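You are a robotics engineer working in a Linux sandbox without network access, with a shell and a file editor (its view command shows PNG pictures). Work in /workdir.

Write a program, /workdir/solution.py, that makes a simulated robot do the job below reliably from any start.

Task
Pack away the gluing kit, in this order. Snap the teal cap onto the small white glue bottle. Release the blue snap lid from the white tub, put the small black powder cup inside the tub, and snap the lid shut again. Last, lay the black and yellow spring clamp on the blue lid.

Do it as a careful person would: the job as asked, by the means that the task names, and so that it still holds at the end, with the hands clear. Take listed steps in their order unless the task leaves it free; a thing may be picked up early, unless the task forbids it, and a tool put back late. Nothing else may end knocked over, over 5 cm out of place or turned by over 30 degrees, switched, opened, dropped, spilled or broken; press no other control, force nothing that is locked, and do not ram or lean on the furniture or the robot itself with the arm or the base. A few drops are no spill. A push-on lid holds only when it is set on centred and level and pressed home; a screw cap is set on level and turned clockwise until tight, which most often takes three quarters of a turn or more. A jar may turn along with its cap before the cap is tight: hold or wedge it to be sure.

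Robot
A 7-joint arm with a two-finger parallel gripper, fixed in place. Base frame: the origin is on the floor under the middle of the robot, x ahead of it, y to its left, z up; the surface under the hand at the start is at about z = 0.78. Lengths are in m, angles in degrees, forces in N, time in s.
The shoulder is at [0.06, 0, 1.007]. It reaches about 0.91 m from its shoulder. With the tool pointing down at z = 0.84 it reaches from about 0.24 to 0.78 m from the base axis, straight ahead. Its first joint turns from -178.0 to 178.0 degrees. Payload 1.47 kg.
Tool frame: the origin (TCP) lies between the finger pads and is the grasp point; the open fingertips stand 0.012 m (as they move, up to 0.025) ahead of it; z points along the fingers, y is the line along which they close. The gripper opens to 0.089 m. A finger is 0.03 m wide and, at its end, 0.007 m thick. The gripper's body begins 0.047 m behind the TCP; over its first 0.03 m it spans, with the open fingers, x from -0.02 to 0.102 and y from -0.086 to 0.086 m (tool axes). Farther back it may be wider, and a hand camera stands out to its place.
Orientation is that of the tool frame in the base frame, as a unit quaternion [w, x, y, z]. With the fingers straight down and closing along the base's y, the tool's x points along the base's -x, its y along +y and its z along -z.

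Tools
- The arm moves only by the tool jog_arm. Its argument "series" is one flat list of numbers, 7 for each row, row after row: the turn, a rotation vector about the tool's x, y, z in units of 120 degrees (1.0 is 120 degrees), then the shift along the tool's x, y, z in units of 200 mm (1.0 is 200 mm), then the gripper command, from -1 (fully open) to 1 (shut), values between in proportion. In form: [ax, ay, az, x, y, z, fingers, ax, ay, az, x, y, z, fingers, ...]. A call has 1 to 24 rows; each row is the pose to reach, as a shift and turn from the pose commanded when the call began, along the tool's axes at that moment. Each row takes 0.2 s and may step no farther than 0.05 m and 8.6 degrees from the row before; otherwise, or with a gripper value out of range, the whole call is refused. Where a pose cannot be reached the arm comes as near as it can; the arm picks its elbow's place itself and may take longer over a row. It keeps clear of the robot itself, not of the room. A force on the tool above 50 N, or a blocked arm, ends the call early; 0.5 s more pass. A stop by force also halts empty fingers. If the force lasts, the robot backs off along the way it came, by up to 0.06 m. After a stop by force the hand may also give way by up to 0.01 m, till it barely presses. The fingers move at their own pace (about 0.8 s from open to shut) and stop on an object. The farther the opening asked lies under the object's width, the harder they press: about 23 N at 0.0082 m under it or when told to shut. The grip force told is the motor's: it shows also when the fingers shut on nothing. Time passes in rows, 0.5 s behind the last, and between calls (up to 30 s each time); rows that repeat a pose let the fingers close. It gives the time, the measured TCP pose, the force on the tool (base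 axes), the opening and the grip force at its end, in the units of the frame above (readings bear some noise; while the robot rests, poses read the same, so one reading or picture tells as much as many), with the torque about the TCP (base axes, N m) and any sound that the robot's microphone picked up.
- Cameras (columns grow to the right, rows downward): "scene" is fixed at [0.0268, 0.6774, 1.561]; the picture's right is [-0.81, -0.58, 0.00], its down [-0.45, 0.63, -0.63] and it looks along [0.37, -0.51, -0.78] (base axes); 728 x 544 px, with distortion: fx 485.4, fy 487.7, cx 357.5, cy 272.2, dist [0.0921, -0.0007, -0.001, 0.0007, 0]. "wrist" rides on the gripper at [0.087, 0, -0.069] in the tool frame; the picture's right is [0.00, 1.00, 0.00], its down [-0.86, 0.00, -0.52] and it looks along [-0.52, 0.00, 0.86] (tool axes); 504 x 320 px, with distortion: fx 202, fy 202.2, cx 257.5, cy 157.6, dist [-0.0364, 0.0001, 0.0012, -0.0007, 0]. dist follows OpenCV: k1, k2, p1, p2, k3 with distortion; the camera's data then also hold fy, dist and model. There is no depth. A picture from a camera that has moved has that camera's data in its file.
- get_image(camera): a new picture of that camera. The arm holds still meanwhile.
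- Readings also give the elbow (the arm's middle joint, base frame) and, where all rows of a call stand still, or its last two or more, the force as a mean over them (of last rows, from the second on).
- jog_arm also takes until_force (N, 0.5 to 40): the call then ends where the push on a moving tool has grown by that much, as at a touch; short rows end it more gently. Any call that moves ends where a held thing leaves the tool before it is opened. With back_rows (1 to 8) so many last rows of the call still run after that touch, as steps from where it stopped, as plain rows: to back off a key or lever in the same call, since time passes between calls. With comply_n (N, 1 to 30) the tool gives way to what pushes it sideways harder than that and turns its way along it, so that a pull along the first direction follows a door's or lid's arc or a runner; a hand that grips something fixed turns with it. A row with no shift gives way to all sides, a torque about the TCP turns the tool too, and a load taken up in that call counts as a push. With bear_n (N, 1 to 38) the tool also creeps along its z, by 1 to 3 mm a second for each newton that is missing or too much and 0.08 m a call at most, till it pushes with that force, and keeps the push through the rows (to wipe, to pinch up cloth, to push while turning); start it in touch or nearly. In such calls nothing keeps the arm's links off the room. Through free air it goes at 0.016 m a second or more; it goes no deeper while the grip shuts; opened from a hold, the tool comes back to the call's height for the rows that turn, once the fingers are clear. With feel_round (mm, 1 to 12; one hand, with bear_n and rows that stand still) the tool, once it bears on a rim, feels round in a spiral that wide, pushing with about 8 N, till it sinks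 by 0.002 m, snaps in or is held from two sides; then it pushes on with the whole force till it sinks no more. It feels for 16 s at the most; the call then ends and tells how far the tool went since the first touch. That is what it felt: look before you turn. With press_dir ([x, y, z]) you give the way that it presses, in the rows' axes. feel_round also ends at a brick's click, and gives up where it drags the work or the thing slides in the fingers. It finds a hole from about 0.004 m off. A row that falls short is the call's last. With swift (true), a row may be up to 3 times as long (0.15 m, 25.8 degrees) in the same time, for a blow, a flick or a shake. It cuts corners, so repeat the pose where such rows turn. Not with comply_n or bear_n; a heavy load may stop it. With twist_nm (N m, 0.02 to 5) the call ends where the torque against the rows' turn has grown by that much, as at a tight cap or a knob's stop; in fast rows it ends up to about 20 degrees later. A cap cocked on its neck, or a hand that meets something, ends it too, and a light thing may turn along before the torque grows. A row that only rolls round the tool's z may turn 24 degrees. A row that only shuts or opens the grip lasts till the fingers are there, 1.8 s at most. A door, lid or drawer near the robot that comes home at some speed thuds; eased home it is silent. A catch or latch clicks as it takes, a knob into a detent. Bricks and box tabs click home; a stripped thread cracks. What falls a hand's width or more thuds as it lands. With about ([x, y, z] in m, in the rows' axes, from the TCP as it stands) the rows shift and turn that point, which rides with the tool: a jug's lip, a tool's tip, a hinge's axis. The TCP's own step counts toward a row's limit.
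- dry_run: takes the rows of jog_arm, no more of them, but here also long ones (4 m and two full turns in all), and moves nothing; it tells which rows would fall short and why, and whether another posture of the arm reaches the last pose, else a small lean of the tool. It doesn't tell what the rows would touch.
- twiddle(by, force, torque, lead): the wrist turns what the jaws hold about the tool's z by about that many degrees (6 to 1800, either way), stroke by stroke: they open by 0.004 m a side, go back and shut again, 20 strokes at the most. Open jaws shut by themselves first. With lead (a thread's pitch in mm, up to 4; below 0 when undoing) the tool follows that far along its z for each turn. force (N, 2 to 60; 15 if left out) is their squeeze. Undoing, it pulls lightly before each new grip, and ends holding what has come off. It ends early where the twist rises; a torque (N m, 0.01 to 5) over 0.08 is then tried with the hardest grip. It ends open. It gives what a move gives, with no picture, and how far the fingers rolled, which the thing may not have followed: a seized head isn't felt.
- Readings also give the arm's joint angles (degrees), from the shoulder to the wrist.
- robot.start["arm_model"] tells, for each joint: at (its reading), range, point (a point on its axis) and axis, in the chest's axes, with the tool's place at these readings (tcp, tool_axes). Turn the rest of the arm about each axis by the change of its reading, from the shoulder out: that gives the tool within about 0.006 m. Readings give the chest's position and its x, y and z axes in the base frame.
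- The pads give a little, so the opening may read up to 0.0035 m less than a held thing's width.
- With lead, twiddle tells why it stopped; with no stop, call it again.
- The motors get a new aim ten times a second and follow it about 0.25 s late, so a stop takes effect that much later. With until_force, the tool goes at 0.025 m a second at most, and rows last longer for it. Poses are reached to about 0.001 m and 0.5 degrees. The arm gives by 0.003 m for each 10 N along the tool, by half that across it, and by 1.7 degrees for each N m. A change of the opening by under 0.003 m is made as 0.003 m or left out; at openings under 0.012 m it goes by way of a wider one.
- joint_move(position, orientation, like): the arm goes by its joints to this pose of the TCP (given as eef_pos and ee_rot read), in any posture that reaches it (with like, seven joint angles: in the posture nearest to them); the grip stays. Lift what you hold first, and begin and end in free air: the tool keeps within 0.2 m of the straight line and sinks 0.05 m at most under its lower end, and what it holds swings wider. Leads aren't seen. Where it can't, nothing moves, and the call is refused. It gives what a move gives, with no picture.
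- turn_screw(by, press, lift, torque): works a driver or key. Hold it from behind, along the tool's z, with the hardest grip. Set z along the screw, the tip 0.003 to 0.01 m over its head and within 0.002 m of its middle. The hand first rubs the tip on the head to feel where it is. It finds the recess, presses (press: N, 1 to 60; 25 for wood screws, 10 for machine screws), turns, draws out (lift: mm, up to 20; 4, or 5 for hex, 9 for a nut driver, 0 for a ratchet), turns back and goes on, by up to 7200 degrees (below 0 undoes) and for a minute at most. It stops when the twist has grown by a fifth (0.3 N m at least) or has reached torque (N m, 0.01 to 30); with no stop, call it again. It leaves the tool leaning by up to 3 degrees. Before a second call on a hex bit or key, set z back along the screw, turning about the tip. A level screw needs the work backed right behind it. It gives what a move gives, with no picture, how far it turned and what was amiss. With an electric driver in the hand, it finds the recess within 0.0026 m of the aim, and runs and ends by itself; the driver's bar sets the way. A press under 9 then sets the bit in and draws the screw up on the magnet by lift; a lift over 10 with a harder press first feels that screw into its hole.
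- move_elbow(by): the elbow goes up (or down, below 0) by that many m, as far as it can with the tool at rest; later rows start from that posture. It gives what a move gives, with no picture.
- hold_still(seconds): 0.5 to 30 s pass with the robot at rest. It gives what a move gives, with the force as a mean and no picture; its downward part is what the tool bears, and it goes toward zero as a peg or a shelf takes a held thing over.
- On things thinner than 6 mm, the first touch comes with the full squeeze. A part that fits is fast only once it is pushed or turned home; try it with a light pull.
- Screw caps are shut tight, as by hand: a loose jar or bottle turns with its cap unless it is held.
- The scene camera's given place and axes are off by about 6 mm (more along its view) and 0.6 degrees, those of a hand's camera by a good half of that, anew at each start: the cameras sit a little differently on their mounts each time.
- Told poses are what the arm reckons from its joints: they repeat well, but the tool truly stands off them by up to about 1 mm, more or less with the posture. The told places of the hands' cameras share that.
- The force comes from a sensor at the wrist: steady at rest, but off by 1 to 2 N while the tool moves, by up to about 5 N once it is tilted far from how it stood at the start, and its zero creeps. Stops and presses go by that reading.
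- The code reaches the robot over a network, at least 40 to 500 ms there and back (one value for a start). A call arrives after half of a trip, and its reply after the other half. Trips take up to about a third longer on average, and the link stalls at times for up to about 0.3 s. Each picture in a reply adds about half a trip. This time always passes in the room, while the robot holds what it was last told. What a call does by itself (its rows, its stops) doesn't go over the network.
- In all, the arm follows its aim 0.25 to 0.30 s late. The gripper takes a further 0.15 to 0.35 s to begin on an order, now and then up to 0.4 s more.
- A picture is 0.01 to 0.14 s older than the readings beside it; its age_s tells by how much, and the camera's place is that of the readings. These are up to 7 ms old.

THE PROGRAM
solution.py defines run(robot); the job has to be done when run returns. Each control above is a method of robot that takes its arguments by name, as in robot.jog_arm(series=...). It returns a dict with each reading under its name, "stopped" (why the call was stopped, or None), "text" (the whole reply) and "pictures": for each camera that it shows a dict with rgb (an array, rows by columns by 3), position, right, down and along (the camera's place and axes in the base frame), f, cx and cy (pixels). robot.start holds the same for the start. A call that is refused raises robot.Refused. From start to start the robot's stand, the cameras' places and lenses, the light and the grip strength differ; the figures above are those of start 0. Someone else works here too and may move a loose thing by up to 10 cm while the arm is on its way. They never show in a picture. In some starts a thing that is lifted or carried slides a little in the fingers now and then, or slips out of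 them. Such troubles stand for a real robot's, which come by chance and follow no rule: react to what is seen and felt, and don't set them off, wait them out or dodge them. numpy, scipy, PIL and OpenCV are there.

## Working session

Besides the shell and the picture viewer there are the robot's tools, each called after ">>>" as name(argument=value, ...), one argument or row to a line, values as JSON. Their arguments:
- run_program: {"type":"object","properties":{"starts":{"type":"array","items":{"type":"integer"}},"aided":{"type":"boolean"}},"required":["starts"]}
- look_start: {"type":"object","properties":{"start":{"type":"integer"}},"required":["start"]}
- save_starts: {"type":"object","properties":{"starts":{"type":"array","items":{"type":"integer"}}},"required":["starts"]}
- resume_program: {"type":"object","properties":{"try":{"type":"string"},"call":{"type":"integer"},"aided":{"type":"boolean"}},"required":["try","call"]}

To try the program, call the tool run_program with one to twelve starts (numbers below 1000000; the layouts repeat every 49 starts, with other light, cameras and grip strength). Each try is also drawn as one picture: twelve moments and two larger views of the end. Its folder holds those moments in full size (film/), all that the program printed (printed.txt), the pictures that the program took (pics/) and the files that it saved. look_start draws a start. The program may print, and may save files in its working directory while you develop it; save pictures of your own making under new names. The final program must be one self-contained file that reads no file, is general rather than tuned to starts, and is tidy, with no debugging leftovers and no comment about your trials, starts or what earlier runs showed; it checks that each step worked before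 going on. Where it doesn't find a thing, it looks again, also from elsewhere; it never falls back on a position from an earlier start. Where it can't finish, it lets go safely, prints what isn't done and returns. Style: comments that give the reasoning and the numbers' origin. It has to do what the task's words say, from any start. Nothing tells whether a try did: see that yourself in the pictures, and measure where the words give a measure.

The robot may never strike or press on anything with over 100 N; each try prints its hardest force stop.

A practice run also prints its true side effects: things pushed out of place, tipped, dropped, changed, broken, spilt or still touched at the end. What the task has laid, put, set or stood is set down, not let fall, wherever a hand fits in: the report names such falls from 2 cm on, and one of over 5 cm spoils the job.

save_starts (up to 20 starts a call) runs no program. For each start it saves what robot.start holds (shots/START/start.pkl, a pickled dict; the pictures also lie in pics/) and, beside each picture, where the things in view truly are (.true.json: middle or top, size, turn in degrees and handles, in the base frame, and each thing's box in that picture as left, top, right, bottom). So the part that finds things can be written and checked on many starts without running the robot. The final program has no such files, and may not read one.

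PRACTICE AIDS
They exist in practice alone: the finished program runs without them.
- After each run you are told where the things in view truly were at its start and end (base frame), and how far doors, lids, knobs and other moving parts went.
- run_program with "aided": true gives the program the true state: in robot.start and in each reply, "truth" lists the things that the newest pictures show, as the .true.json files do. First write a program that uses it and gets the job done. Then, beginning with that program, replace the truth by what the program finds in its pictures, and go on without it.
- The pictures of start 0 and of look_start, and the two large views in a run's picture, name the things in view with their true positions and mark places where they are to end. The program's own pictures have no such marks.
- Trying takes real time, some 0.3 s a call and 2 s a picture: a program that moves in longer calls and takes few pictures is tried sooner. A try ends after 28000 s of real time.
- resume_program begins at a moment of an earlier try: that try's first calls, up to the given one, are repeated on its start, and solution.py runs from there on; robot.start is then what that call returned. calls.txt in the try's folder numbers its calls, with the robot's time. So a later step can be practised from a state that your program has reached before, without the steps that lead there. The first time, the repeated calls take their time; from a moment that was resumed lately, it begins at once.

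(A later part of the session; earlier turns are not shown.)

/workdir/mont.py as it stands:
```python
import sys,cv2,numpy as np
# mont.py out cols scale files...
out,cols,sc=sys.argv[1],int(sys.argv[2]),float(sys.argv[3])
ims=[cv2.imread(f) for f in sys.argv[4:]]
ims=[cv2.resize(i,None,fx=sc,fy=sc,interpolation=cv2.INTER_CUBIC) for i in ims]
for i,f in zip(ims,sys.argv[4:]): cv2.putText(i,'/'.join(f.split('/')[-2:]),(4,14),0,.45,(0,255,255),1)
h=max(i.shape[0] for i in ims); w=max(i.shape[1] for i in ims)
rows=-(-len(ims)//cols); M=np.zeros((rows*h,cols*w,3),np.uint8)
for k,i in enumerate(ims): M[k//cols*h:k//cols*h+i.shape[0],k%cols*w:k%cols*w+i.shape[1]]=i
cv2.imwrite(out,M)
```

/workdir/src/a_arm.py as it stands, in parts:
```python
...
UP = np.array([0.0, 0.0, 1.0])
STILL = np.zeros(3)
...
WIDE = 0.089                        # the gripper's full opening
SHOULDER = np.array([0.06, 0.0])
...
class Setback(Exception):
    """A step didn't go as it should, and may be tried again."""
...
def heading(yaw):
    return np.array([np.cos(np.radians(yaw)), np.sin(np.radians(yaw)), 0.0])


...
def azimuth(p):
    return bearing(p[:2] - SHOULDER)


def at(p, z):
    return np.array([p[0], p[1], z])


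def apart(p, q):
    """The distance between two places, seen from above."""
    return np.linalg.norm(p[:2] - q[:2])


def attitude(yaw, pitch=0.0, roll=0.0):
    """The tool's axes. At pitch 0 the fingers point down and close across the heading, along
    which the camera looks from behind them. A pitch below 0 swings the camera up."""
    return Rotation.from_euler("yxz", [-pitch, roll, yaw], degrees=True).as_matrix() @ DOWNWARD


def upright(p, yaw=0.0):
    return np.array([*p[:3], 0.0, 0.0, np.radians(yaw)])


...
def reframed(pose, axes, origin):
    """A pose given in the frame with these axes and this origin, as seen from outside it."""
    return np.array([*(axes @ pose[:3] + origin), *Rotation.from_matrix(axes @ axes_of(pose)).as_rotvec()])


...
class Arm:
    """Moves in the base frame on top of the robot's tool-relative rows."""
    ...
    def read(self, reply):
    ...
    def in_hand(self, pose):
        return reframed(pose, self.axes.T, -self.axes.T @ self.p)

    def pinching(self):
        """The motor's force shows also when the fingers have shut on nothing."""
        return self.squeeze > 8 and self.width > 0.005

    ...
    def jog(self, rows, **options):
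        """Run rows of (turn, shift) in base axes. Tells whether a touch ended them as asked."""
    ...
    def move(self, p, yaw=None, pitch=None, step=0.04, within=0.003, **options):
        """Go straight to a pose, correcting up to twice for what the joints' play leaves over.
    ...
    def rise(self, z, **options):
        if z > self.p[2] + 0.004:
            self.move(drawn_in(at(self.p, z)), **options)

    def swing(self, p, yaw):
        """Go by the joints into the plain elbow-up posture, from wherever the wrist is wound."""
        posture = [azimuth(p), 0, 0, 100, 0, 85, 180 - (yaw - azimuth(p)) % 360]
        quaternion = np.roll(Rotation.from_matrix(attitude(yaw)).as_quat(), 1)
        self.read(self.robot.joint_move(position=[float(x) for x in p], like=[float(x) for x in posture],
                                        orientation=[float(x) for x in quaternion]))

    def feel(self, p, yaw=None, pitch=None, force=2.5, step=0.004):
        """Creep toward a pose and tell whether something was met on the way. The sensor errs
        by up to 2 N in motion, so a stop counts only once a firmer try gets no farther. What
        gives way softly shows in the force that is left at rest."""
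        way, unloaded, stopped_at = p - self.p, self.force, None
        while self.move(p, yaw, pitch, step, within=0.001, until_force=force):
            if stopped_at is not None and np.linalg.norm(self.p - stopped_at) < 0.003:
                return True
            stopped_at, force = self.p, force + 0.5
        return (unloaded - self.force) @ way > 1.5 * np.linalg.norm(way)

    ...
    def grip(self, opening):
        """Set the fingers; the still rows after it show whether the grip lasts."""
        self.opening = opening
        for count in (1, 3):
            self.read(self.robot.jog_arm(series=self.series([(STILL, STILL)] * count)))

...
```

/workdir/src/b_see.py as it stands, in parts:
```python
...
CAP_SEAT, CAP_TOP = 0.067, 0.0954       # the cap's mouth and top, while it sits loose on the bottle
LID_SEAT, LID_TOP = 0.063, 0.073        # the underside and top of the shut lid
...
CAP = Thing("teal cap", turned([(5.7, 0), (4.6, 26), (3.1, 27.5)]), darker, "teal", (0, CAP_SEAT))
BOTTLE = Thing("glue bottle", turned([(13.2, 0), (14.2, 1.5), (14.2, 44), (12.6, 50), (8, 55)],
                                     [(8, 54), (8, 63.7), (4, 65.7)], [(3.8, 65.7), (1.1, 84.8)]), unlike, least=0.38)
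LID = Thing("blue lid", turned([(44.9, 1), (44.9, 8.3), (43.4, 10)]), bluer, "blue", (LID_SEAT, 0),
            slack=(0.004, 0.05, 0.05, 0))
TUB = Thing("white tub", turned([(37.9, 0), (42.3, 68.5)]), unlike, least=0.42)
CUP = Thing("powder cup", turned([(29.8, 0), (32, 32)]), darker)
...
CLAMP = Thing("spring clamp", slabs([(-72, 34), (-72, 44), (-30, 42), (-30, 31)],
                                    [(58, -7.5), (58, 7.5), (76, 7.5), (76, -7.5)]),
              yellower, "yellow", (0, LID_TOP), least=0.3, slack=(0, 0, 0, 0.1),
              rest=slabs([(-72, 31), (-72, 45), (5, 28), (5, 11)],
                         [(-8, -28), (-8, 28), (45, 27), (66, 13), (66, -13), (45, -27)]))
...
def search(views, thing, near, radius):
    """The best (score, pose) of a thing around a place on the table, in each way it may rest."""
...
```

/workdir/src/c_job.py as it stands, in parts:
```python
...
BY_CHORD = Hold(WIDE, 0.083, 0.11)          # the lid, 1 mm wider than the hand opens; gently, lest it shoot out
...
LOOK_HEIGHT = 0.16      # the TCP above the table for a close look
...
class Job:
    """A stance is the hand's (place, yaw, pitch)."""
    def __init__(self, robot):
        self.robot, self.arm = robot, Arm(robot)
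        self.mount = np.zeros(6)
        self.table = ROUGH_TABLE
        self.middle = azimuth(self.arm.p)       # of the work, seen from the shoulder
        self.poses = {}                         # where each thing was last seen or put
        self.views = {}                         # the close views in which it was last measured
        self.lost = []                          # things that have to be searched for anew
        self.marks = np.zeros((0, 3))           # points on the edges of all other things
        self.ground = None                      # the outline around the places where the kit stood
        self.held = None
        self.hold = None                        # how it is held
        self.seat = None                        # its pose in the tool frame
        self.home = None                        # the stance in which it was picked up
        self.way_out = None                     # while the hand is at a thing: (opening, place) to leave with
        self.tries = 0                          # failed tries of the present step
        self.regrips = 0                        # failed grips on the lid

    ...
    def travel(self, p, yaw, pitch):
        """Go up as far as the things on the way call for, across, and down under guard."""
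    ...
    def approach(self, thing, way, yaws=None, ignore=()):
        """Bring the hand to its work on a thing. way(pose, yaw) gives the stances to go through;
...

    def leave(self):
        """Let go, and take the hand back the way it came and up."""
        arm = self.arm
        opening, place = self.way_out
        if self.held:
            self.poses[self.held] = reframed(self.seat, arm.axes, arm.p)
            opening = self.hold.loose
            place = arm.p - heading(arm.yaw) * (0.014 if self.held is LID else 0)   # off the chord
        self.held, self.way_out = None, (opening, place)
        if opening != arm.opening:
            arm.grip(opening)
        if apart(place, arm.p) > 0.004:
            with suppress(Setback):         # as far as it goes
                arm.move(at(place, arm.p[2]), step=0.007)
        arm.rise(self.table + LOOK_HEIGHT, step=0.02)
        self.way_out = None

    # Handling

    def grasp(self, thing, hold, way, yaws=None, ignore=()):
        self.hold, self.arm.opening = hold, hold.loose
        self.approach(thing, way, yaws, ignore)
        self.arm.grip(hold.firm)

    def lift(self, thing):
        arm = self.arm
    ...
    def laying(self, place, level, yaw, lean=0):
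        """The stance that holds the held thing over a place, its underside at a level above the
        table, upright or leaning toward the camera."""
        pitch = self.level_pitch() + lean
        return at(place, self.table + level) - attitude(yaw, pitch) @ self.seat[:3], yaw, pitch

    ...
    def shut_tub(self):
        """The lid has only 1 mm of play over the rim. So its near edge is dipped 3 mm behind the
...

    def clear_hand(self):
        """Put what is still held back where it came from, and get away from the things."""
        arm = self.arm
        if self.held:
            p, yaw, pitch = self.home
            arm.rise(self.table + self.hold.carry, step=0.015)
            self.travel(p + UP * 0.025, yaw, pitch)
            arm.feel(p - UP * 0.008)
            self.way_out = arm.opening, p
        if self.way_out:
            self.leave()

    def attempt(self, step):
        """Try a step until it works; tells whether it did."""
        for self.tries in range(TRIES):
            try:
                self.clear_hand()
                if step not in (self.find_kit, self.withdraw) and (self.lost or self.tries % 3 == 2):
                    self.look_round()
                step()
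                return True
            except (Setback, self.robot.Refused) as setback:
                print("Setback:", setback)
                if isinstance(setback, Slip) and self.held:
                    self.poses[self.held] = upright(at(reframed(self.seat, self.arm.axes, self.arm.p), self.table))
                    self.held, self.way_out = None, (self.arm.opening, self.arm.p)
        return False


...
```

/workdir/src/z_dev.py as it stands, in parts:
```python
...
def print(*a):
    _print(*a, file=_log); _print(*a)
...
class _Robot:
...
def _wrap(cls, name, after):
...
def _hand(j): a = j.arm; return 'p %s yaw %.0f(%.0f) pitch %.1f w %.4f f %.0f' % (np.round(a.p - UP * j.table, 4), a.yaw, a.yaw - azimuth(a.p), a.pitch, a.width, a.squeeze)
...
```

View /workdir/runs/072_start108/film.png

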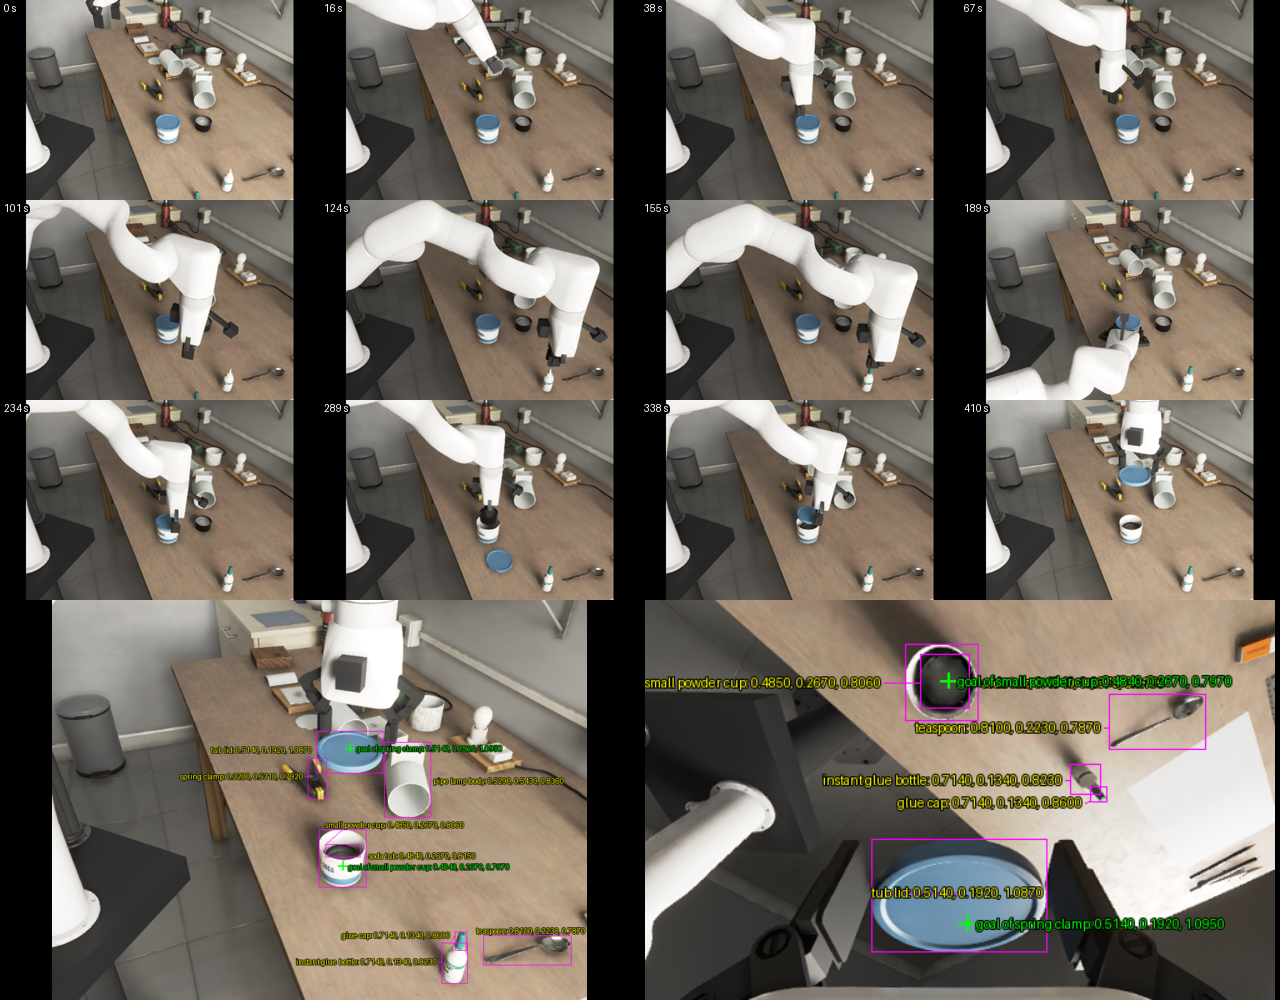

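```bash
cd /workdir && ls runs/072_start108/pics | tail -30 | grep png; python mont.py /tmp/m.png 3 1.0 runs/072_start108/pics/{212,218,220,225,239,241,244,246,248}_wrist.png; cat runs/072_start108/calls.txt | sed -n 186,240p; ls runs/072_start108/film; cat src/z_dev.py
```

```text
207_wrist.png
212_wrist.png
218_wrist.png
220_wrist.png
225_wrist.png
239_wrist.png
241_wrist.png
244_wrist.png
246_wrist.png
248_wrist.png
250_wrist.png
254_wrist.png
256_wrist.png
260_wrist.png
263_wrist.png
186 334.2 s get_image
187 334.8 s dry_run
188 337.8 s jog_arm
189 339.5 s jog_arm
190 339.8 s get_image
191 341.3 s jog_arm
192 343.1 s jog_arm
193 344.6 s jog_arm
194 346.4 s jog_arm
195 347.7 s jog_arm
196 349.1 s jog_arm
197 350.5 s jog_arm
198 352.1 s jog_arm
199 353.6 s jog_arm
200 355.2 s jog_arm
201 357.1 s jog_arm
202 358.8 s jog_arm
203 359.1 s get_image
204 360.7 s jog_arm
205 361.1 s get_image
206 363.8 s jog_arm
207 365.0 s jog_arm
208 365.4 s get_image
209 367.9 s jog_arm
210 368.3 s get_image
211 373.5 s jog_arm
212 373.9 s get_image
213 375.5 s jog_arm
214 375.8 s get_image
215 382.4 s jog_arm
216 385.1 s jog_arm
217 385.5 s get_image
218 387.3 s jog_arm
219 387.6 s get_image
220 394.2 s jog_arm
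221 395.7 s jog_arm
222 400.7 s jog_arm
223 401.1 s get_image
224 403.1 s jog_arm
225 403.6 s get_image
226 406.5 s jog_arm
00_0s.png
01_16s.png
02_38s.png
03_67s.png
04_101s.png
05_124s.png
06_155s.png
07_189s.png
08_234s.png
09_289s.png
10_338s.png
11_410s.png


# ===== development wrapper (not part of the final program) =====
import json, time as _time, sys as _sys
_log = open('log.txt', 'w', buffering=1)
_print = print; _calls = open('calls.log', 'w', buffering=1)
_NAMES = {CAP: ('glue cap', .014), BOTTLE: ('instant glue bottle', .043), CUP: ('small powder cup', .016), TUB: ('soda tub', .035), LID: ('tub lid', .005), CLAMP: ('spring clamp', .012)}
_T, _V, _S = {}, [], dict(t=0, n=0, job=None)
def print(*a):
    _print(*a, file=_log); _print(*a)
def _note(*a): _print('%6.1f #%d' % (_S['t'], _S['n']), *a, file=_log)
def _true(thing):
    n, h = _NAMES[thing]
    if n not in _T: return None
    t = _T[n]; p = np.array(t['centre']) - UP * h
    if thing is CLAMP: p = p - heading(t['yaw'] + 90) * .022
    return p
def _err(thing, pose):
    p = _true(thing)
    if p is None or pose is None: return ''
    return 'err %s tilt %s' % (np.round((pose[:3] - p) * 1e3, 1), _T[_NAMES[thing][0]]['tilt'])
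class _Robot:
    def __init__(s, r): s.r = r; s.start = r.start; s.Refused = r.Refused; s.see(r.start)
    def see(s, r):
        _S['t'] = r.get('time_s', _S['t'])
        for t in r.get('truth') or []:
            if 'yaw' in t and 'size' in t: _T[t['name']] = {k: t[k] for k in ('centre', 'yaw', 'tilt')}
    def __getattr__(s, name):
        def call(**k):
            _S['n'] += 1
            r = getattr(s.r, name)(**k); s.see(r)
            _print('#%d %.1f' % (_S['n'], _S['t']), name, len(k.get('series', [])) // 7, {a: b for a, b in k.items() if a in ('until_force', 'bear_n')}, r.get('eef_pos'), 'F', r.get('wrist_force'), 'w', r.get('grip_width'), (r.get('stopped') or '')[:60], file=_calls)
            h = [x for x in r['text'].split('\n') if x.startswith('heard') or 'left the tool' in x]
            if h: _note('SOUND', h, r.get('stopped'))
            if name == 'dry_run' and 'fall short' in r['text']: _note('dry', r['text'][:200].replace('\n', ' '))
            if name == 'get_image':
                p = r['pictures'][k['camera']]; a = _S['job'].arm; nm = 'v%03d' % len(_V)
                cv2.imwrite(nm + '.png', p['rgb'][..., ::-1])
                _V.append(dict(name=nm, tag=k['camera'], cam={k: np.array(v).tolist() for k, v in p.items() if k != 'rgb'}, p=a.p.tolist(), R=a.axes.tolist(), width=a.width, yaw=a.yaw, pitch=a.pitch, T=dict(_T), mount=_S['job'].mount.tolist(), held=_S['job'].held and _S['job'].held.name))
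                json.dump(_V, open('views.json', 'w'))
            return r
        return call
_search = search
def search(views, thing, near, radius):
    t = _time.process_time(); s, p = _search(views, thing, near, radius)
    _note('  search', thing.name, 'v%d' % (len(_V) - 1), 'score %.2f' % s, None if p is None else np.round(p, 3), _err(thing, p), '%.1fs' % (_time.process_time() - t))
    return s, p
def _wrap(cls, name, after):
    f = getattr(cls, name)
    def g(self, *a, **k):
        try: r = f(self, *a, **k)
        except Exception as e:
            _note('  !', name, repr(e)[:150], _hand(_S['job']) if _S['job'] else ''); raise
        m = after(self, a, r)
        if m is not None: _note(name, m)
        return r
    setattr(cls, name, g)
def _hand(j): a = j.arm; return 'p %s yaw %.0f(%.0f) pitch %.1f w %.4f f %.0f' % (np.round(a.p - UP * j.table, 4), a.yaw, a.yaw - azimuth(a.p), a.pitch, a.width, a.squeeze)
_wrap(Job, 'approach', lambda j, a, r: '%s %s | %s' % (a[0].name, _err(a[0], j.poses[a[0]]), _hand(j)))
_wrap(Job, 'touch', lambda j, a, r: '%s off %.1f mm' % (a[2], (j.arm.p[2] - a[0]) * 1e3))
_wrap(Job, 'check_grip', lambda j, a, r: '%s seat %s pitch %.1f %s' % (j.held.name, np.round(j.seat[:3] * 1e3, 1), j.level_pitch(), _err(j.held, reframed(j.seat, j.arm.axes, j.arm.p))))
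_wrap(Job, 'find_kit', lambda j, a, r: 'table %.4f mount %s %s marks %d' % (j.table, np.round(j.mount[:3] * 1e3, 1), np.round(np.degrees(j.mount[3:]), 2), len(j.marks)))
_wrap(Job, 'parking_stance', lambda j, a, r: str(r))
_wrap(Job, 'cup_in_tub', lambda j, a, r: str(r))
_wrap(Job, 'leave', lambda j, a, r: ' '.join('%s %s t%s' % (n[-3:], t['centre'], t['tilt']) for n, t in _T.items() if n in [x[0] for x in _NAMES.values()]))
def _peek(s, a, r):
    if not _T or len(a[0]) < 19: return None
    s.robot.get_image(camera='wrist'); return '%s F %s lid %s' % (_hand(_S['job']), s.force, _T['tub lid'])
_wrap(Arm, 'bear_down', _peek)
_wrap(Arm, 'feel', lambda s, a, r: '%s at %.4f' % (r, s.p[2] - _S['job'].table - SHUT_TIP) if _sys._getframe(2).f_code.co_name == 'right_lid' else None)
_wrap(Arm, 'grip', lambda s, a, r: '%s -> w %.4f f %.1f' % (a[0], s.width, s.squeeze))
_refine = refine
def refine(views, thing, pose, slack, *a, **k):
    p = _refine(views, thing, pose, slack, *a, **k)
    if thing is LID and tuple(slack) == (0.004, 0.004, 0, 0, 0, 0):
        j = _S['job']; t = _true(LID)
        _note('  depth %.1f' % (apart(p, j.arm.p) * 1e3), '' if t is None else 'true %.1f rel %.1f' % (apart(t, j.arm.p) * 1e3, (j.arm.yaw - _T['tub lid']['yaw'] + 11.25) % 22.5 - 11.25))
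    return p
_like = View.likeness
def _likeness(self, thing, pose, shifts):
    r = _like(self, thing, pose, shifts)
    if _sys._getframe(1).f_code.co_name == 'confirms': f = r[0] / (r[2] + .15); _note('  confirm', thing.name, 'edged %.2f seen %.2f rel %.2f' % (r[0, 0] / max(r[2, 0], 1e-6), r[2, 0], f[0] / max(f.max(), 1e-6)), _err(thing, pose))
    return r
View.likeness = _likeness
_init = Job.__init__
def _new(self, robot): _S['job'] = self; _init(self, robot)
Job.__init__ = _new
_run = run
def run(robot):
    _run(_Robot(robot)); _note('END cpu %.0f' % _time.process_time(), 'pictures', len(_V))
```

View /tmp/m.png

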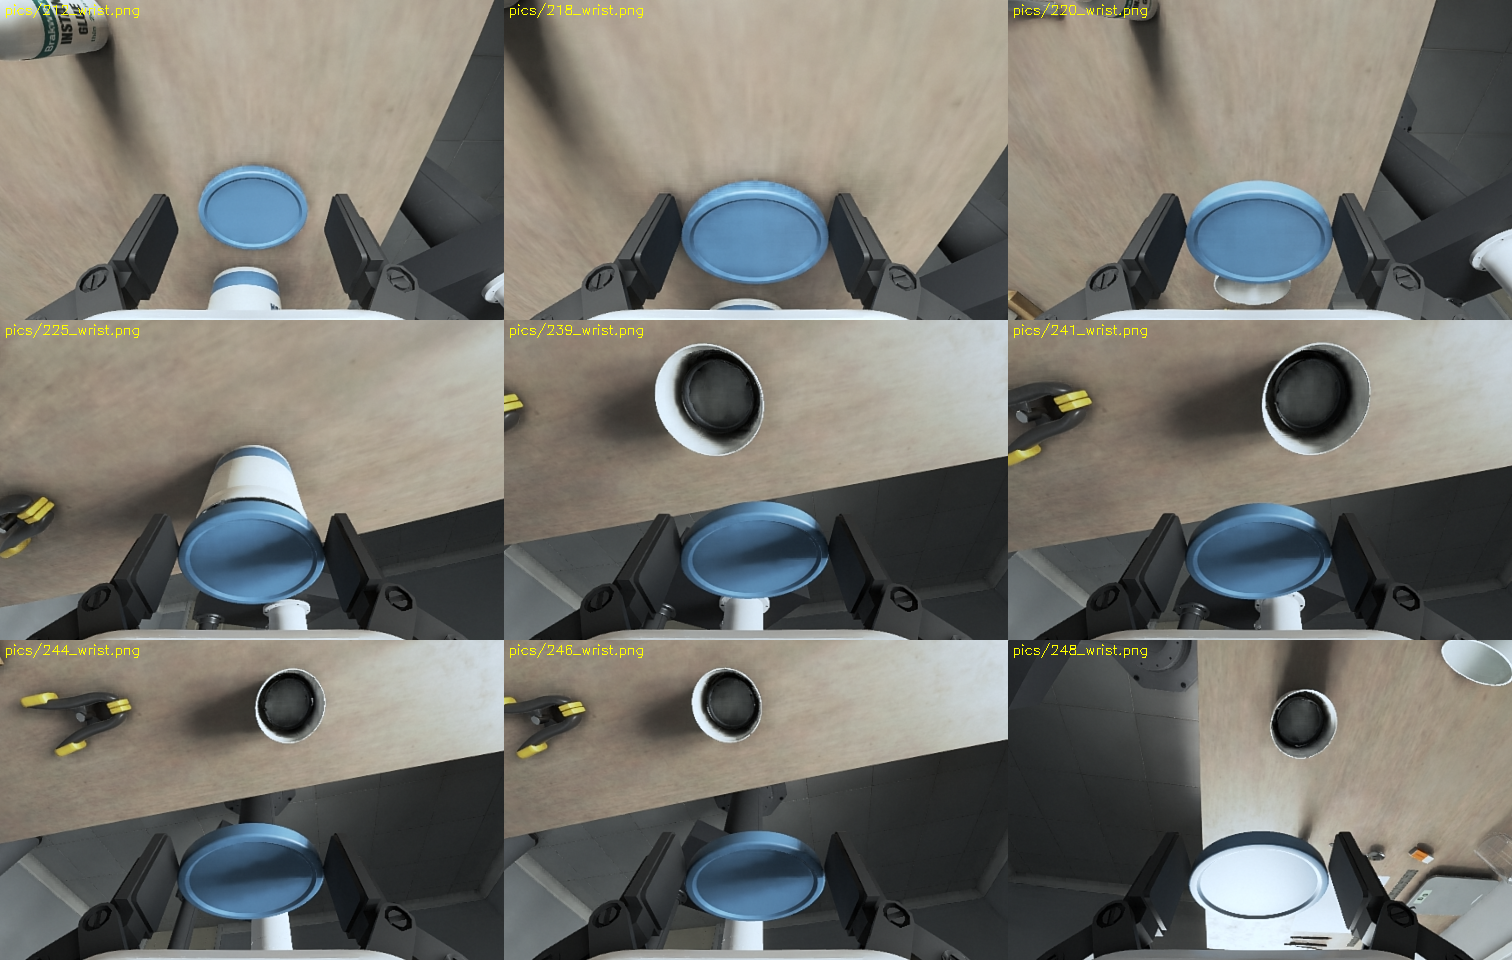

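```bash
cd /workdir && cp solution.py solution_072.py && rm -rf src_bak_072 && cp -r src src_bak_072 && cat build.sh && ls src && cat > src/t_probe.py <<'EOF'

def run(robot):
    r = robot.start
    print(r['text'])
    r = robot.get_image(camera='wrist')
    for t in r['truth']:
        if 'tub' in t['name']: print(t)
    print(r['text'])
EOF
./build.sh src/t_probe.py
```

```text
#!/bin/bash
cd /workdir; cat src/a_arm.py src/b_see.py src/c_job.py "$@" > solution.py; python -c "import ast;ast.parse(open('solution.py').read())"; wc -l solution.py
a_arm.py
aided.py
arm.py
b_see.py
c_job.py
see.py
z_dev.py
1216 solution.py
```

>>> resume_program(
  try="072_start108",
  call=197,
  aided=true,
)

```text
start 108: the program ran to its end; ended at 351 s after 1 calls; force stops 0; side effects: soda tub/cap is still touched; picture: runs/073_start108/film.png
truly, at the start (base frame, m): instant glue bottle middle [0.714, 0.135, 0.823], turned -45.0 degrees; soda tub middle [0.474, 0.262, 0.815], turned -45.0 degrees; small powder cup middle [0.58, 0.368, 0.796], turned -45.0 degrees; spring clamp middle [0.32, 0.531, 0.792], turned -45.0 degrees; tub lid middle [0.474, 0.262, 0.848], turned -45.0 degrees
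truly, at the end (base frame, m): instant glue bottle middle [0.714, 0.134, 0.823], turned -45.0 degrees; soda tub middle [0.471, 0.262, 0.815], turned -45.0 degrees; spring clamp middle [0.32, 0.531, 0.792], turned -45.0 degrees; tub lid middle [0.47, 0.262, 0.852], turned 2.0 degrees; glue cap middle [0.714, 0.134, 0.86], turned -22.0 degrees; pipe lamp body middle [0.529, 0.543, 0.836], turned -69.0 degrees; teaspoon middle [0.81, 0.223, 0.787], turned 37.0 degrees; eraser middle [0.919, 0.34, 0.786], turned 25.0 degrees
truly, parts that move: test lamp switch turns from -12 (shut) to 12 (open) degrees: -12 at the start, -12 to -12 on the way, -12 at the end
time_s: 350.5
eef_pos: [0.4915, 0.2719, 0.8629]
ee_rot: [-0.002, 0.98, 0.197, 0.008]
wrist_force: [0.0, -0.3, 0.4]
torque: [0.04, -0.02, 0.01]
grip_width: 0.0889
grasp_force: 16.1
joint angles: [73.3, 19.2, -43.6, 117.0, 17.2, 49.3, -2.6]
elbow: [0.1331, 0.116, 1.271]
joints allow a turn about the tool's z of: [200.0, -180.0]
chest position: [-0.0001, -0.0001, 1.0069]
chest axes: [[1.0, 0.0, 0.0], [0.0, 1.0, 0.0], [0.0, 0.0, 1.0]]
stopped in row 3: the force on the tool changed by as much as was asked; the commanded pose now lies on the row's line, as far along as the tool got
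{'name': 'soda tub', 'centre': [0.471, 0.262, 0.815], 'size': [0.084, 0.084, 0.069], 'yaw': -45.0, 'tilt': 0, 'foot_top_z': [0.78, 0.849]}
{'name': 'tub lid', 'centre': [0.47, 0.262, 0.852], 'size': [0.092, 0.092, 0.01], 'yaw': 2.0, 'tilt': 3, 'foot_top_z': [0.844, 0.86]}
taken
```

```bash
cd /workdir && cat > src/t_probe.py <<'EOF'

def run(robot):
    arm = Arm(robot)
    def show(tag):
        r = robot.get_image(camera='wrist')
        T = {t['name']: t for t in r['truth']}
        lid = T.get('tub lid'); tub = T.get('soda tub')
        print(tag, 'p', np.round(arm.p, 4), 'yaw %.1f pitch %.1f' % (arm.yaw, arm.pitch), 'w', arm.width, 'sq', arm.squeeze, 'F', arm.force,
              'lid', lid and (lid['centre'], lid['tilt'], lid['yaw']), 'dist', lid and round(apart(np.array(lid['centre']), arm.p) * 1e3, 1), 'tub', tub and (tub['centre'], tub['tilt']))
    show('start')
    arm.grip(WIDE); show('open')
    arm.grip(WIDE); show('open again')
    p = arm.p
    for k in range(1, 7):
        arm.move(p - heading(arm.yaw) * 0.0007 * k - UP * 0.002 * k, within=0.01); show('diag %d' % k)
    arm.move(arm.p - heading(arm.yaw) * 0.010, step=0.007); show('back')
    arm.rise(0.94, step=0.02); show('up')
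EOF
./build.sh src/t_probe.py
```

```text
1225 solution.py
```

>>> resume_program(
  try="072_start108",
  call=197,
  aided=true,
)

```text
start 108: the program ran to its end; ended at 373 s after 23 calls; force stops 0; side effects: none; picture: runs/074_start108/film.png
truly, at the start (base frame, m): instant glue bottle middle [0.714, 0.135, 0.823], turned -45.0 degrees; soda tub middle [0.474, 0.262, 0.815], turned -45.0 degrees; small powder cup middle [0.58, 0.368, 0.796], turned -45.0 degrees; spring clamp middle [0.32, 0.531, 0.792], turned -45.0 degrees; tub lid middle [0.474, 0.262, 0.848], turned -45.0 degrees
truly, at the end (base frame, m): instant glue bottle middle [0.714, 0.134, 0.823], turned -45.0 degrees; soda tub middle [0.474, 0.264, 0.815], turned -46.0 degrees; spring clamp middle [0.32, 0.531, 0.792], turned -45.0 degrees; tub lid middle [0.474, 0.264, 0.849], turned 0.0 degrees; glue cap middle [0.714, 0.134, 0.86], turned -22.0 degrees; pipe lamp body middle [0.529, 0.543, 0.836], turned -69.0 degrees; teaspoon middle [0.81, 0.223, 0.787], turned 37.0 degrees; eraser middle [0.919, 0.34, 0.786], turned 25.0 degrees
start p [0.4915 0.2719 0.8629] yaw 202.7 pitch -0.9 w 0.0889 sq 16.1 F [ 0.  -0.3  0.4] lid ([0.47, 0.262, 0.852], 3, 2.0) dist 23.7 tub ([0.471, 0.262, 0.815], 0)
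open p [0.4915 0.2717 0.8631] yaw 202.7 pitch -0.4 w 0.0896 sq 0.1 F [-0.1 -0.2  0.9] lid ([0.471, 0.262, 0.852], 5, 1.0) dist 22.7 tub ([0.471, 0.262, 0.815], 0)
open again p [0.4915 0.2717 0.8631] yaw 202.7 pitch -0.4 w 0.0896 sq 0.5 F [-0.2  0.   0.4] lid ([0.471, 0.262, 0.852], 5, 1.0) dist 22.7 tub ([0.471, 0.262, 0.815], 0)
diag 1 p [0.4917 0.2716 0.8615] yaw 202.7 pitch -0.4 w 0.0896 sq 0.3 F [0.  0.2 1.3] lid ([0.471, 0.262, 0.851], 3, 1.0) dist 22.8 tub ([0.471, 0.263, 0.815], 0)
diag 2 p [0.493  0.2728 0.8599] yaw 202.6 pitch -0.4 w 0.0896 sq 0.2 F [-1.1  0.2  3. ] lid ([0.473, 0.263, 0.85], 2, 1.0) dist 22.3 tub ([0.472, 0.263, 0.815], 0)
diag 3 p [0.494  0.2719 0.8581] yaw 202.7 pitch -0.4 w 0.0893 sq 0.6 F [-0.5  0.4  4.5] lid ([0.473, 0.263, 0.849], 0, 0.0) dist 22.8 tub ([0.473, 0.263, 0.815], 0)
diag 4 p [0.4938 0.273  0.8529] yaw 202.6 pitch -0.3 w 0.0893 sq 0.2 F [-0.2 -0.2  1.6] lid ([0.473, 0.263, 0.849], 0, 0.0) dist 23.1 tub ([0.473, 0.263, 0.815], 0)
diag 5 p [0.4945 0.273  0.8529] yaw 202.7 pitch -0.5 w 0.0893 sq 0.2 F [-0.4 -0.3  0.6] lid ([0.474, 0.264, 0.849], 0, 0.0) dist 22.4 tub ([0.473, 0.263, 0.815], 0)
diag 6 p [0.4957 0.2736 0.8527] yaw 202.7 pitch -0.5 w 0.0893 sq 0.2 F [-0.3  0.1  1.8] lid ([0.475, 0.264, 0.849], 0, 0.0) dist 22.8 tub ([0.474, 0.264, 0.815], 0)
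back p [0.5051 0.277  0.8515] yaw 202.7 pitch -0.5 w 0.0889 sq 0.1 F [-0.5 -0.2  0.3] lid ([0.474, 0.264, 0.849], 0, 0.0) dist 33.7 tub ([0.474, 0.264, 0.815], 0)
up p [0.5046 0.2765 0.9403] yaw 202.6 pitch -0.5 w 0.0889 sq 0.1 F [-0.4 -0.1  0.2] lid ([0.474, 0.264, 0.849], 0, 0.0) dist 33.1 tub ([0.474, 0.264, 0.815], 0)
```

```bash
cd /workdir && python - <<'EOF'
import glob,re,collections
rows=[]
for f in sorted(glob.glob('runs/0[4-7]*/log.txt')):
    L=open(f).read().splitlines()
    for i,l in enumerate(L):
        m=re.search(r'grip 0.089 -> w ([\d.]+) f ([\d.]+)',l)
        if m:
            prev=L[i-1]
            kind='other'
            if 'touch the blue lid' in prev:
                # find last approach / parking
                for k in range(i-1,max(0,i-12),-1):
                    if 'parking_stance' in L[k]: kind='park';break
                    if 'approach white tub' in L[k]: kind='tub';break
            rows.append((f,kind,float(m[1]),float(m[2])))
for kind in ('park','tub','other'):
    c=collections.Counter(r[2] for r in rows if r[1]==kind)
    print(kind,sorted(c.items()))
for r in rows:
    if r[2]>0.0891: print(r)
EOF
cat > src/t_probe.py <<'EOF'

def run(robot):
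    arm = Arm(robot)
    print(robot.start['text'])
    print(arm.p, arm.yaw, arm.pitch, azimuth(arm.p))
    mid = azimuth(np.array([0.474, 0.262]))
    for turn, z in ((mid + 39, 1.1), (azimuth(arm.p), 1.1), (mid + 39, 1.2)):
        try:
            arm.swing(at(SHOULDER, z) + heading(turn) * 0.44, turn + 180); print('ok', turn, z); break
        except robot.Refused as e:
            print('refused', turn, z, e)
    arm.opening = 0
    arm.move(at(SHOULDER, 1.1) + heading(azimuth(arm.p)) * 0.44, azimuth(arm.p) + 180, 0)
    print(robot.hold_still(seconds=0.5)['text'])
    try:
        arm.swing(at(SHOULDER, 1.1) + heading(mid + 39) * 0.44, mid + 39 + 180); print('ok')
    except robot.Refused as e:
        print('refused', e)
    print(robot.hold_still(seconds=0.5)['text'])
EOF
./build.sh src/t_probe.py
```

```text
park [(0.0887, 15), (0.0888, 44), (0.0889, 12), (0.089, 1)]
tub [(0.0887, 16), (0.0888, 54), (0.0889, 18), (0.089, 1)]
other [(0.0883, 4), (0.0884, 11), (0.0885, 3), (0.0887, 61), (0.0888, 136), (0.0889, 42), (0.089, 1), (0.0892, 5)]
('runs/058_start45/log.txt', 'other', 0.0892, 0.2)
('runs/061_start43/log.txt', 'other', 0.0892, 0.1)
('runs/061_start57/log.txt', 'other', 0.0892, 0.3)
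('runs/071_start48/log.txt', 'other', 0.0892, 0.2)
('runs/071_start99/log.txt', 'other', 0.0892, 0.2)
1227 solution.py
```

>>> resume_program(
  try="072_start108",
  call=226,
  aided=true,
)

```text
start 108: the program ran to its end; ended at 413 s after 7 calls; force stops 0; side effects: soda tub/cap is still touched; picture: runs/075_start108/film.png
truly, at the start (base frame, m): instant glue bottle middle [0.714, 0.135, 0.823], turned -45.0 degrees; soda tub middle [0.474, 0.262, 0.815], turned -45.0 degrees; small powder cup middle [0.58, 0.368, 0.796], turned -45.0 degrees; spring clamp middle [0.32, 0.531, 0.792], turned -45.0 degrees; tub lid middle [0.474, 0.262, 0.848], turned -45.0 degrees
truly, at the end (base frame, m): instant glue bottle middle [0.714, 0.134, 0.823], turned -45.0 degrees; soda tub middle [0.484, 0.267, 0.815], turned -47.0 degrees; small powder cup middle [0.485, 0.267, 0.806], turned -71.0 degrees; spring clamp middle [0.32, 0.531, 0.792], turned -45.0 degrees; tub lid middle [0.428, 0.181, 1.087], turned 6.0 degrees; glue cap middle [0.714, 0.134, 0.86], turned -22.0 degrees
time_s: 406.1
eef_pos: [0.5126, 0.225, 1.1004]
ee_rot: [-0.001, 0.69, 0.724, -0.004]
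wrist_force: [-0.7, 0.2, 0.5]
torque: [-0.03, -0.12, 0.01]
grip_width: 0.0864
grasp_force: 27.1
joint angles: [148.0, -14.0, -112.2, 87.1, -12.9, 88.0, -57.1]
elbow: [0.1621, -0.006, 1.287]
joints allow a turn about the tool's z of: [230.0, -150.0]
chest position: [-0.0001, -0.0001, 1.0069]
chest axes: [[1.0, 0.0, 0.0], [0.0, 1.0, 0.0], [0.0, 0.0, 1.0]]
[0.5126 0.225  1.1004] 272.754016985341 0.23324671444883416 26.433243741275792
refused 71.32768406367644 1.1 it found no way there; nothing moved
refused 26.433243741275792 1.1 it found no way there; nothing moved
refused 71.32768406367644 1.2 it found no way there; nothing moved
time_s: 411.4
eef_pos: [0.4543, 0.1954, 1.0999]
ee_rot: [0.0, 0.973, 0.23, 0.003]
wrist_force: [-0.4, -0.1, 0.6]
mean force: [-0.49, 0.1, 0.47]
torque: [0.01, -0.07, 0.01]
grip_width: 0.0864
grasp_force: 26.9
joint angles: [135.5, 17.5, -119.8, 102.8, 15.1, 86.0, -13.1]
elbow: [0.047, 0.0772, 1.2942]
chest position: [-0.0001, -0.0001, 1.0069]
chest axes: [[1.0, 0.0, 0.0], [0.0, 1.0, 0.0], [0.0, 0.0, 1.0]]
refused it found no way there; nothing moved
time_s: 413.1
eef_pos: [0.4543, 0.1954, 1.0999]
ee_rot: [0.0, 0.973, 0.23, 0.003]
wrist_force: [-0.6, 0.1, 0.5]
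mean force: [-0.48, 0.15, 0.51]
torque: [-0.02, -0.11, 0.01]
grip_width: 0.0864
grasp_force: 27.1
joint angles: [135.5, 17.5, -119.8, 102.8, 15.1, 86.0, -13.1]
elbow: [0.047, 0.0772, 1.2942]
chest position: [-0.0001, -0.0001, 1.0069]
chest axes: [[1.0, 0.0, 0.0], [0.0, 1.0, 0.0], [0.0, 0.0, 1.0]]
```

```bash
cd /workdir && cat > src/t_probe.py <<'EOF'

def run(robot):
    arm = Arm(robot)
    def jm(tag, p, yaw, like=None):
        q = np.roll(Rotation.from_matrix(attitude(yaw)).as_quat(), 1)
        k = dict(like=[float(x) for x in like]) if like is not None else {}
        try:
            r = robot.joint_move(position=[float(x) for x in p], orientation=[float(x) for x in q], **k); arm.read(r)
            print(tag, 'ok', [l for l in r['text'].splitlines() if 'joint angles' in l])
        except robot.Refused as e:
            print(tag, 'refused', e)
    jm('same, no like', arm.p + UP * 0.02, arm.yaw)
    jm('same, like own', arm.p + UP * 0.02, arm.yaw, [148.0, -14.0, -112.2, 87.1, -12.9, 88.0, -57.1])
    jm('same, like half', arm.p, arm.yaw, [90, -14.0, -60, 87.1, -12.9, 88.0, -57.1])
    jm('same, plain', arm.p, arm.yaw, [26, 0, 0, 100, 0, 85, -66])
    # drop the lid: practice only
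    arm.opening = WIDE
    arm.move(np.array([0.55, 0.14, 0.86]), arm.yaw, 0)
    arm.grip(WIDE)
    arm.jog([(STILL, -UP * 0.004 * k) for k in range(1, 16)], until_force=12)
    print(arm.p, arm.width)
EOF
./build.sh src/t_probe.py
```

```text
1229 solution.py
```

>>> resume_program(
  try="072_start108",
  call=226,
  aided=true,
)

```text
start 108: the program ran to its end; ended at 418 s after 8 calls; force stops 0; side effects: none; picture: runs/076_start108/film.png
truly, at the start (base frame, m): instant glue bottle middle [0.714, 0.135, 0.823], turned -45.0 degrees; soda tub middle [0.474, 0.262, 0.815], turned -45.0 degrees; small powder cup middle [0.58, 0.368, 0.796], turned -45.0 degrees; spring clamp middle [0.32, 0.531, 0.792], turned -45.0 degrees; tub lid middle [0.474, 0.262, 0.848], turned -45.0 degrees
truly, at the end (base frame, m): instant glue bottle middle [0.714, 0.134, 0.823], turned -45.0 degrees; soda tub middle [0.484, 0.267, 0.815], turned -47.0 degrees; spring clamp middle [0.32, 0.531, 0.792], turned -45.0 degrees; tub lid middle [0.647, 0.195, 0.785], turned -157.0 degrees; glue cap middle [0.714, 0.134, 0.86], turned -22.0 degrees; teaspoon middle [0.81, 0.223, 0.787], turned 37.0 degrees; pipe lamp body middle [0.529, 0.543, 0.836], turned -69.0 degrees; eraser middle [0.919, 0.34, 0.786], turned 25.0 degrees; paper sheet middle [0.993, 0.075, 0.78], its own corners [[0.814, 0.102, 0.78], [1.027, -0.104, 0.78], [1.173, 0.047, 0.78], [0.96, 0.253, 0.78]], 100% lying open
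same, no like ok ['joint angles: [145.9, -17.4, -106.4, 83.1, -16.6, 91.8, -54.6]']
same, like own ok ['joint angles: [147.2, -21.0, -103.2, 78.0, -20.6, 96.5, -52.1]']
same, like half refused it found no way there; nothing moved
same, plain refused it found no way there; nothing moved
[0.5503 0.1397 0.7998] 0.0889
```

```bash
cd /workdir && cat > src/t_probe.py <<'EOF'

def run(robot):
    arm = Arm(robot)
    def ja(r): return [l for l in r['text'].splitlines() if 'joint angles' in l or 'elbow' in l]
    def jm(tag, p, yaw, like=None):
        q = np.roll(Rotation.from_matrix(attitude(yaw)).as_quat(), 1)
        k = dict(like=[float(x) for x in like]) if like is not None else {}
        try:
            r = robot.joint_move(position=[float(x) for x in p], orientation=[float(x) for x in q], **k); arm.read(r)
            print(tag, 'ok', ja(r)); return True
        except robot.Refused as e:
            print(tag, 'refused', e)
    p0, y0 = arm.p, arm.yaw
    arm.opening = WIDE
    arm.move(np.array([0.55, 0.14, 0.86]), arm.yaw, 0)
    arm.grip(WIDE)
    arm.jog([(STILL, -UP * 0.004 * k) for k in range(1, 16)], until_force=12)
    arm.move(arm.p - heading(arm.yaw) * 0.02)
    arm.move(p0, y0, 0)
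    r = robot.get_image(camera='wrist'); print([t for t in r['truth'] if 'lid' in t['name']])
    print(arm.p, arm.width, ja(robot.hold_still(seconds=0.5)))
    mid = azimuth(np.array([0.474, 0.262]))
    try:
        arm.swing(at(SHOULDER, 1.1) + heading(mid + 39) * 0.44, mid + 39 + 180); print('ok swing', ja(robot.hold_still(seconds=0.5)))
    except robot.Refused as e:
        print('refused', e)
        jm('same, like half', arm.p, arm.yaw, [90, -14.0, -60, 87.1, -12.9, 88.0, -57.1])
        jm('same, plain', arm.p, arm.yaw, [26, 0, 0, 100, 0, 85, -66])
EOF
./build.sh src/t_probe.py
```

```text
1236 solution.py
```

>>> resume_program(
  try="072_start108",
  call=226,
  aided=true,
)

```text
start 108: the program ran to its end; ended at 426 s after 10 calls; force stops 0; side effects: none; picture: runs/077_start108/film.png
truly, at the start (base frame, m): instant glue bottle middle [0.714, 0.135, 0.823], turned -45.0 degrees; soda tub middle [0.474, 0.262, 0.815], turned -45.0 degrees; small powder cup middle [0.58, 0.368, 0.796], turned -45.0 degrees; spring clamp middle [0.32, 0.531, 0.792], turned -45.0 degrees; tub lid middle [0.474, 0.262, 0.848], turned -45.0 degrees
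truly, at the end (base frame, m): instant glue bottle middle [0.714, 0.134, 0.823], turned -45.0 degrees; soda tub middle [0.484, 0.267, 0.815], turned -47.0 degrees; small powder cup middle [0.485, 0.267, 0.806], turned -71.0 degrees; spring clamp middle [0.32, 0.531, 0.792], turned -45.0 degrees; tub lid middle [0.561, 0.194, 0.785], turned 43.0 degrees; marked pipe middle [0.311, 0.707, 0.848], turned -45.0 degrees; pipe cradle middle [0.311, 0.707, 0.798], turned -45.0 degrees; pipe lamp body middle [0.529, 0.543, 0.836], turned -69.0 degrees
[{'name': 'tub lid', 'centre': [0.561, 0.194, 0.785], 'size': [0.092, 0.092, 0.01], 'yaw': 43.0, 'tilt': 0, 'foot_top_z': [0.78, 0.789]}]
[0.5151 0.2252 1.0997] 0.0889 ['joint angles: [148.4, -14.9, -112.2, 86.6, -13.5, 88.2, -56.8]', 'elbow: [0.1661, -0.008, 1.285]']
ok swing ['joint angles: [70.9, -7.2, 0.4, 102.9, 0.1, 84.3, -0.1]', 'elbow: [0.0651, 0.015, 1.3041]']
```

```bash
cd /workdir && python - <<'EOF'
import re
p='src/c_job.py'; s=open(p).read()
s=s.replace('''        self.home = None                        # the stance in which it was picked up
''','''        self.home = None                        # the stance in which it was picked up; None if it is wedged
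''')
old=s[s.index('    def leave(self):'):s.index('    # Handling')]
new='''    def leave(self):
        """Let go, and take the hand back the way it came and up. The lid may come along, wedged
        in the open jaws, which a squeeze tells."""
        arm, thing = self.arm, self.held
        opening, place = self.way_out
        if thing:
            self.poses[thing] = reframed(self.seat, arm.axes, arm.p)
            opening = self.hold.loose
            place = arm.p - heading(arm.yaw) * (0.014 if thing is LID else 0)       # off the chord
        self.held, self.way_out = None, (opening, place)
        if opening != arm.opening:
            arm.grip(opening)
        if apart(place, arm.p) > 0.004:
            with suppress(Setback):         # as far as it goes
                arm.move(at(place, arm.p[2]), step=0.007)
        arm.rise(self.table + LOOK_HEIGHT, step=0.02)
        self.way_out = None
        if thing is LID:
            arm.grip(self.hold.firm)
            if arm.pinching():
                self.held, self.home = LID, None
                raise Setback("the lid is wedged in the jaws")

'''
s=s.replace(old,new)
old=s[s.index('    def clear_hand(self):'):s.index('    def attempt(self, step):')]
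new='''    def strip_lid(self):
        """A wedged lid drags along what it rests on. On the tub the pads have room to slide down it
        as they back off, which presses it on the rim; at 3 to 1 the tub neither slides nor tips."""
        arm = self.arm
        self.approach(TUB, lambda pose, yaw: [self.laying(pose, LID_TOP + 0.012, yaw)], ignore=[CUP])
        arm.feel(arm.p - UP * 0.021, step=0.002)
        arm.grip(WIDE)
        arm.move(arm.p - UP * 0.015 - heading(arm.yaw) * 0.005, step=0.001, within=0.01)
        self.regrips += 1

    def clear_hand(self):
        """Put what is still held back where it came from, and get away from the things."""
        arm = self.arm
        if self.held and not self.home:
            self.strip_lid()
        elif self.held:
            p, yaw, pitch = self.home
            arm.rise(self.table + self.hold.carry, step=0.015)
            self.travel(p + UP * 0.025, yaw, pitch)
            arm.feel(p - UP * 0.008)
            self.way_out = arm.opening, p
        if self.way_out:
            self.leave()

'''
s=s.replace(old,new)
open(p,'w').write(s)
p='src/a_arm.py'; s=open(p).read()
old=s[s.index('    def swing(self, p, yaw):'):s.index('    def feel(self')]
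new='''    def swing(self, p, yaw):
        """Go by the joints into the plain elbow-up posture, from wherever the wrist is wound.
        Where the joints find no way, go straight in the present posture."""
        posture = [azimuth(p), 0, 0, 100, 0, 85, 180 - (yaw - azimuth(p)) % 360]
        quaternion = np.roll(Rotation.from_matrix(attitude(yaw)).as_quat(), 1)
        try:
            self.read(self.robot.joint_move(position=[float(x) for x in p], like=[float(x) for x in posture],
                                            orientation=[float(x) for x in quaternion]))
        except self.robot.Refused:
            self.move(p, yaw, 0)

'''
s=s.replace(old,new)
open(p,'w').write(s)
EOF
cat > src/t_probe.py <<'EOF'

_wrap(Job, 'strip_lid', lambda j, a, r: _hand(j) + ' F %s' % j.arm.force)
def run(robot):
    robot = _Robot(robot)
    job = Job(robot); arm = job.arm
    job.table = 0.7797
    job.middle = azimuth(np.array([0.474, 0.262]))
    job.poses = {TUB: upright([0.471, 0.262, job.table]), BOTTLE: upright([0.714, 0.134, job.table]), CUP: upright([0.471, 0.262, job.table + 0.009]),
                 CAP: upright([0.714, 0.134, job.table + CAP_SEAT]), CLAMP: upright([0.32 - 0.0156, 0.531 - 0.0156, job.table], -45), LID: upright([0.470, 0.262, 0.846])}
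    job.ground = cv2.convexHull(np.float32([[0.72, 0.13], [0.64, 0.06], [0.43, 0.26], [0.3, 0.55], [0.6, 0.39]]))
    job.mount[:] = MOUNT
    arm.sound = 'pop'; arm.opening = 0.083
    job.held, job.hold, job.seat, job.home = LID, BY_CHORD, arm.in_hand(job.poses[LID]), (arm.p, arm.yaw, 0)
    job.way_out = arm.opening, arm.p
    first = [True]
    def step():
        if first[0]:
            first[0] = False
            job.leave()
        job.shut_tub()
    job.clear_hand, clear = (lambda: None if first[0] else clear()), job.clear_hand
    print(job.attempt(step), job.attempt(job.lay_clamp), job.attempt(job.withdraw))
EOF
./build.sh src/z_dev.py
```

```text
1320 solution.py
```

>>> run_program(
  starts=[108],
  aided=true,
)

```text
start 108: the program ran to its end; ended at 525 s after 312 calls; force stops 0; side effects: none; picture: runs/078_start108/film.png
truly, at the start (base frame, m): instant glue bottle middle [0.714, 0.135, 0.823], turned -45.0 degrees; soda tub middle [0.474, 0.262, 0.815], turned -45.0 degrees; small powder cup middle [0.58, 0.368, 0.796], turned -45.0 degrees; spring clamp middle [0.32, 0.531, 0.792], turned -45.0 degrees; tub lid middle [0.474, 0.262, 0.848], turned -45.0 degrees
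truly, at the end (base frame, m): instant glue bottle middle [0.715, 0.134, 0.823], turned -45.0 degrees; soda tub middle [0.469, 0.262, 0.815], turned -46.0 degrees; spring clamp middle [0.484, 0.245, 0.865], turned -157.0 degrees; tub lid middle [0.469, 0.262, 0.848], turned 21.0 degrees; glue cap middle [0.715, 0.134, 0.86], turned -23.0 degrees; pipe lamp body middle [0.529, 0.543, 0.836], turned -69.0 degrees; teaspoon middle [0.81, 0.223, 0.787], turned 37.0 degrees
truly, parts that move: test lamp switch turns from -12 (shut) to 12 (open) degrees: -12 at the start, -12 to -12 on the way, -12 at the end
Setback: the top of the blue lid is not at the height it should be
The gluing kit is packed away.
```

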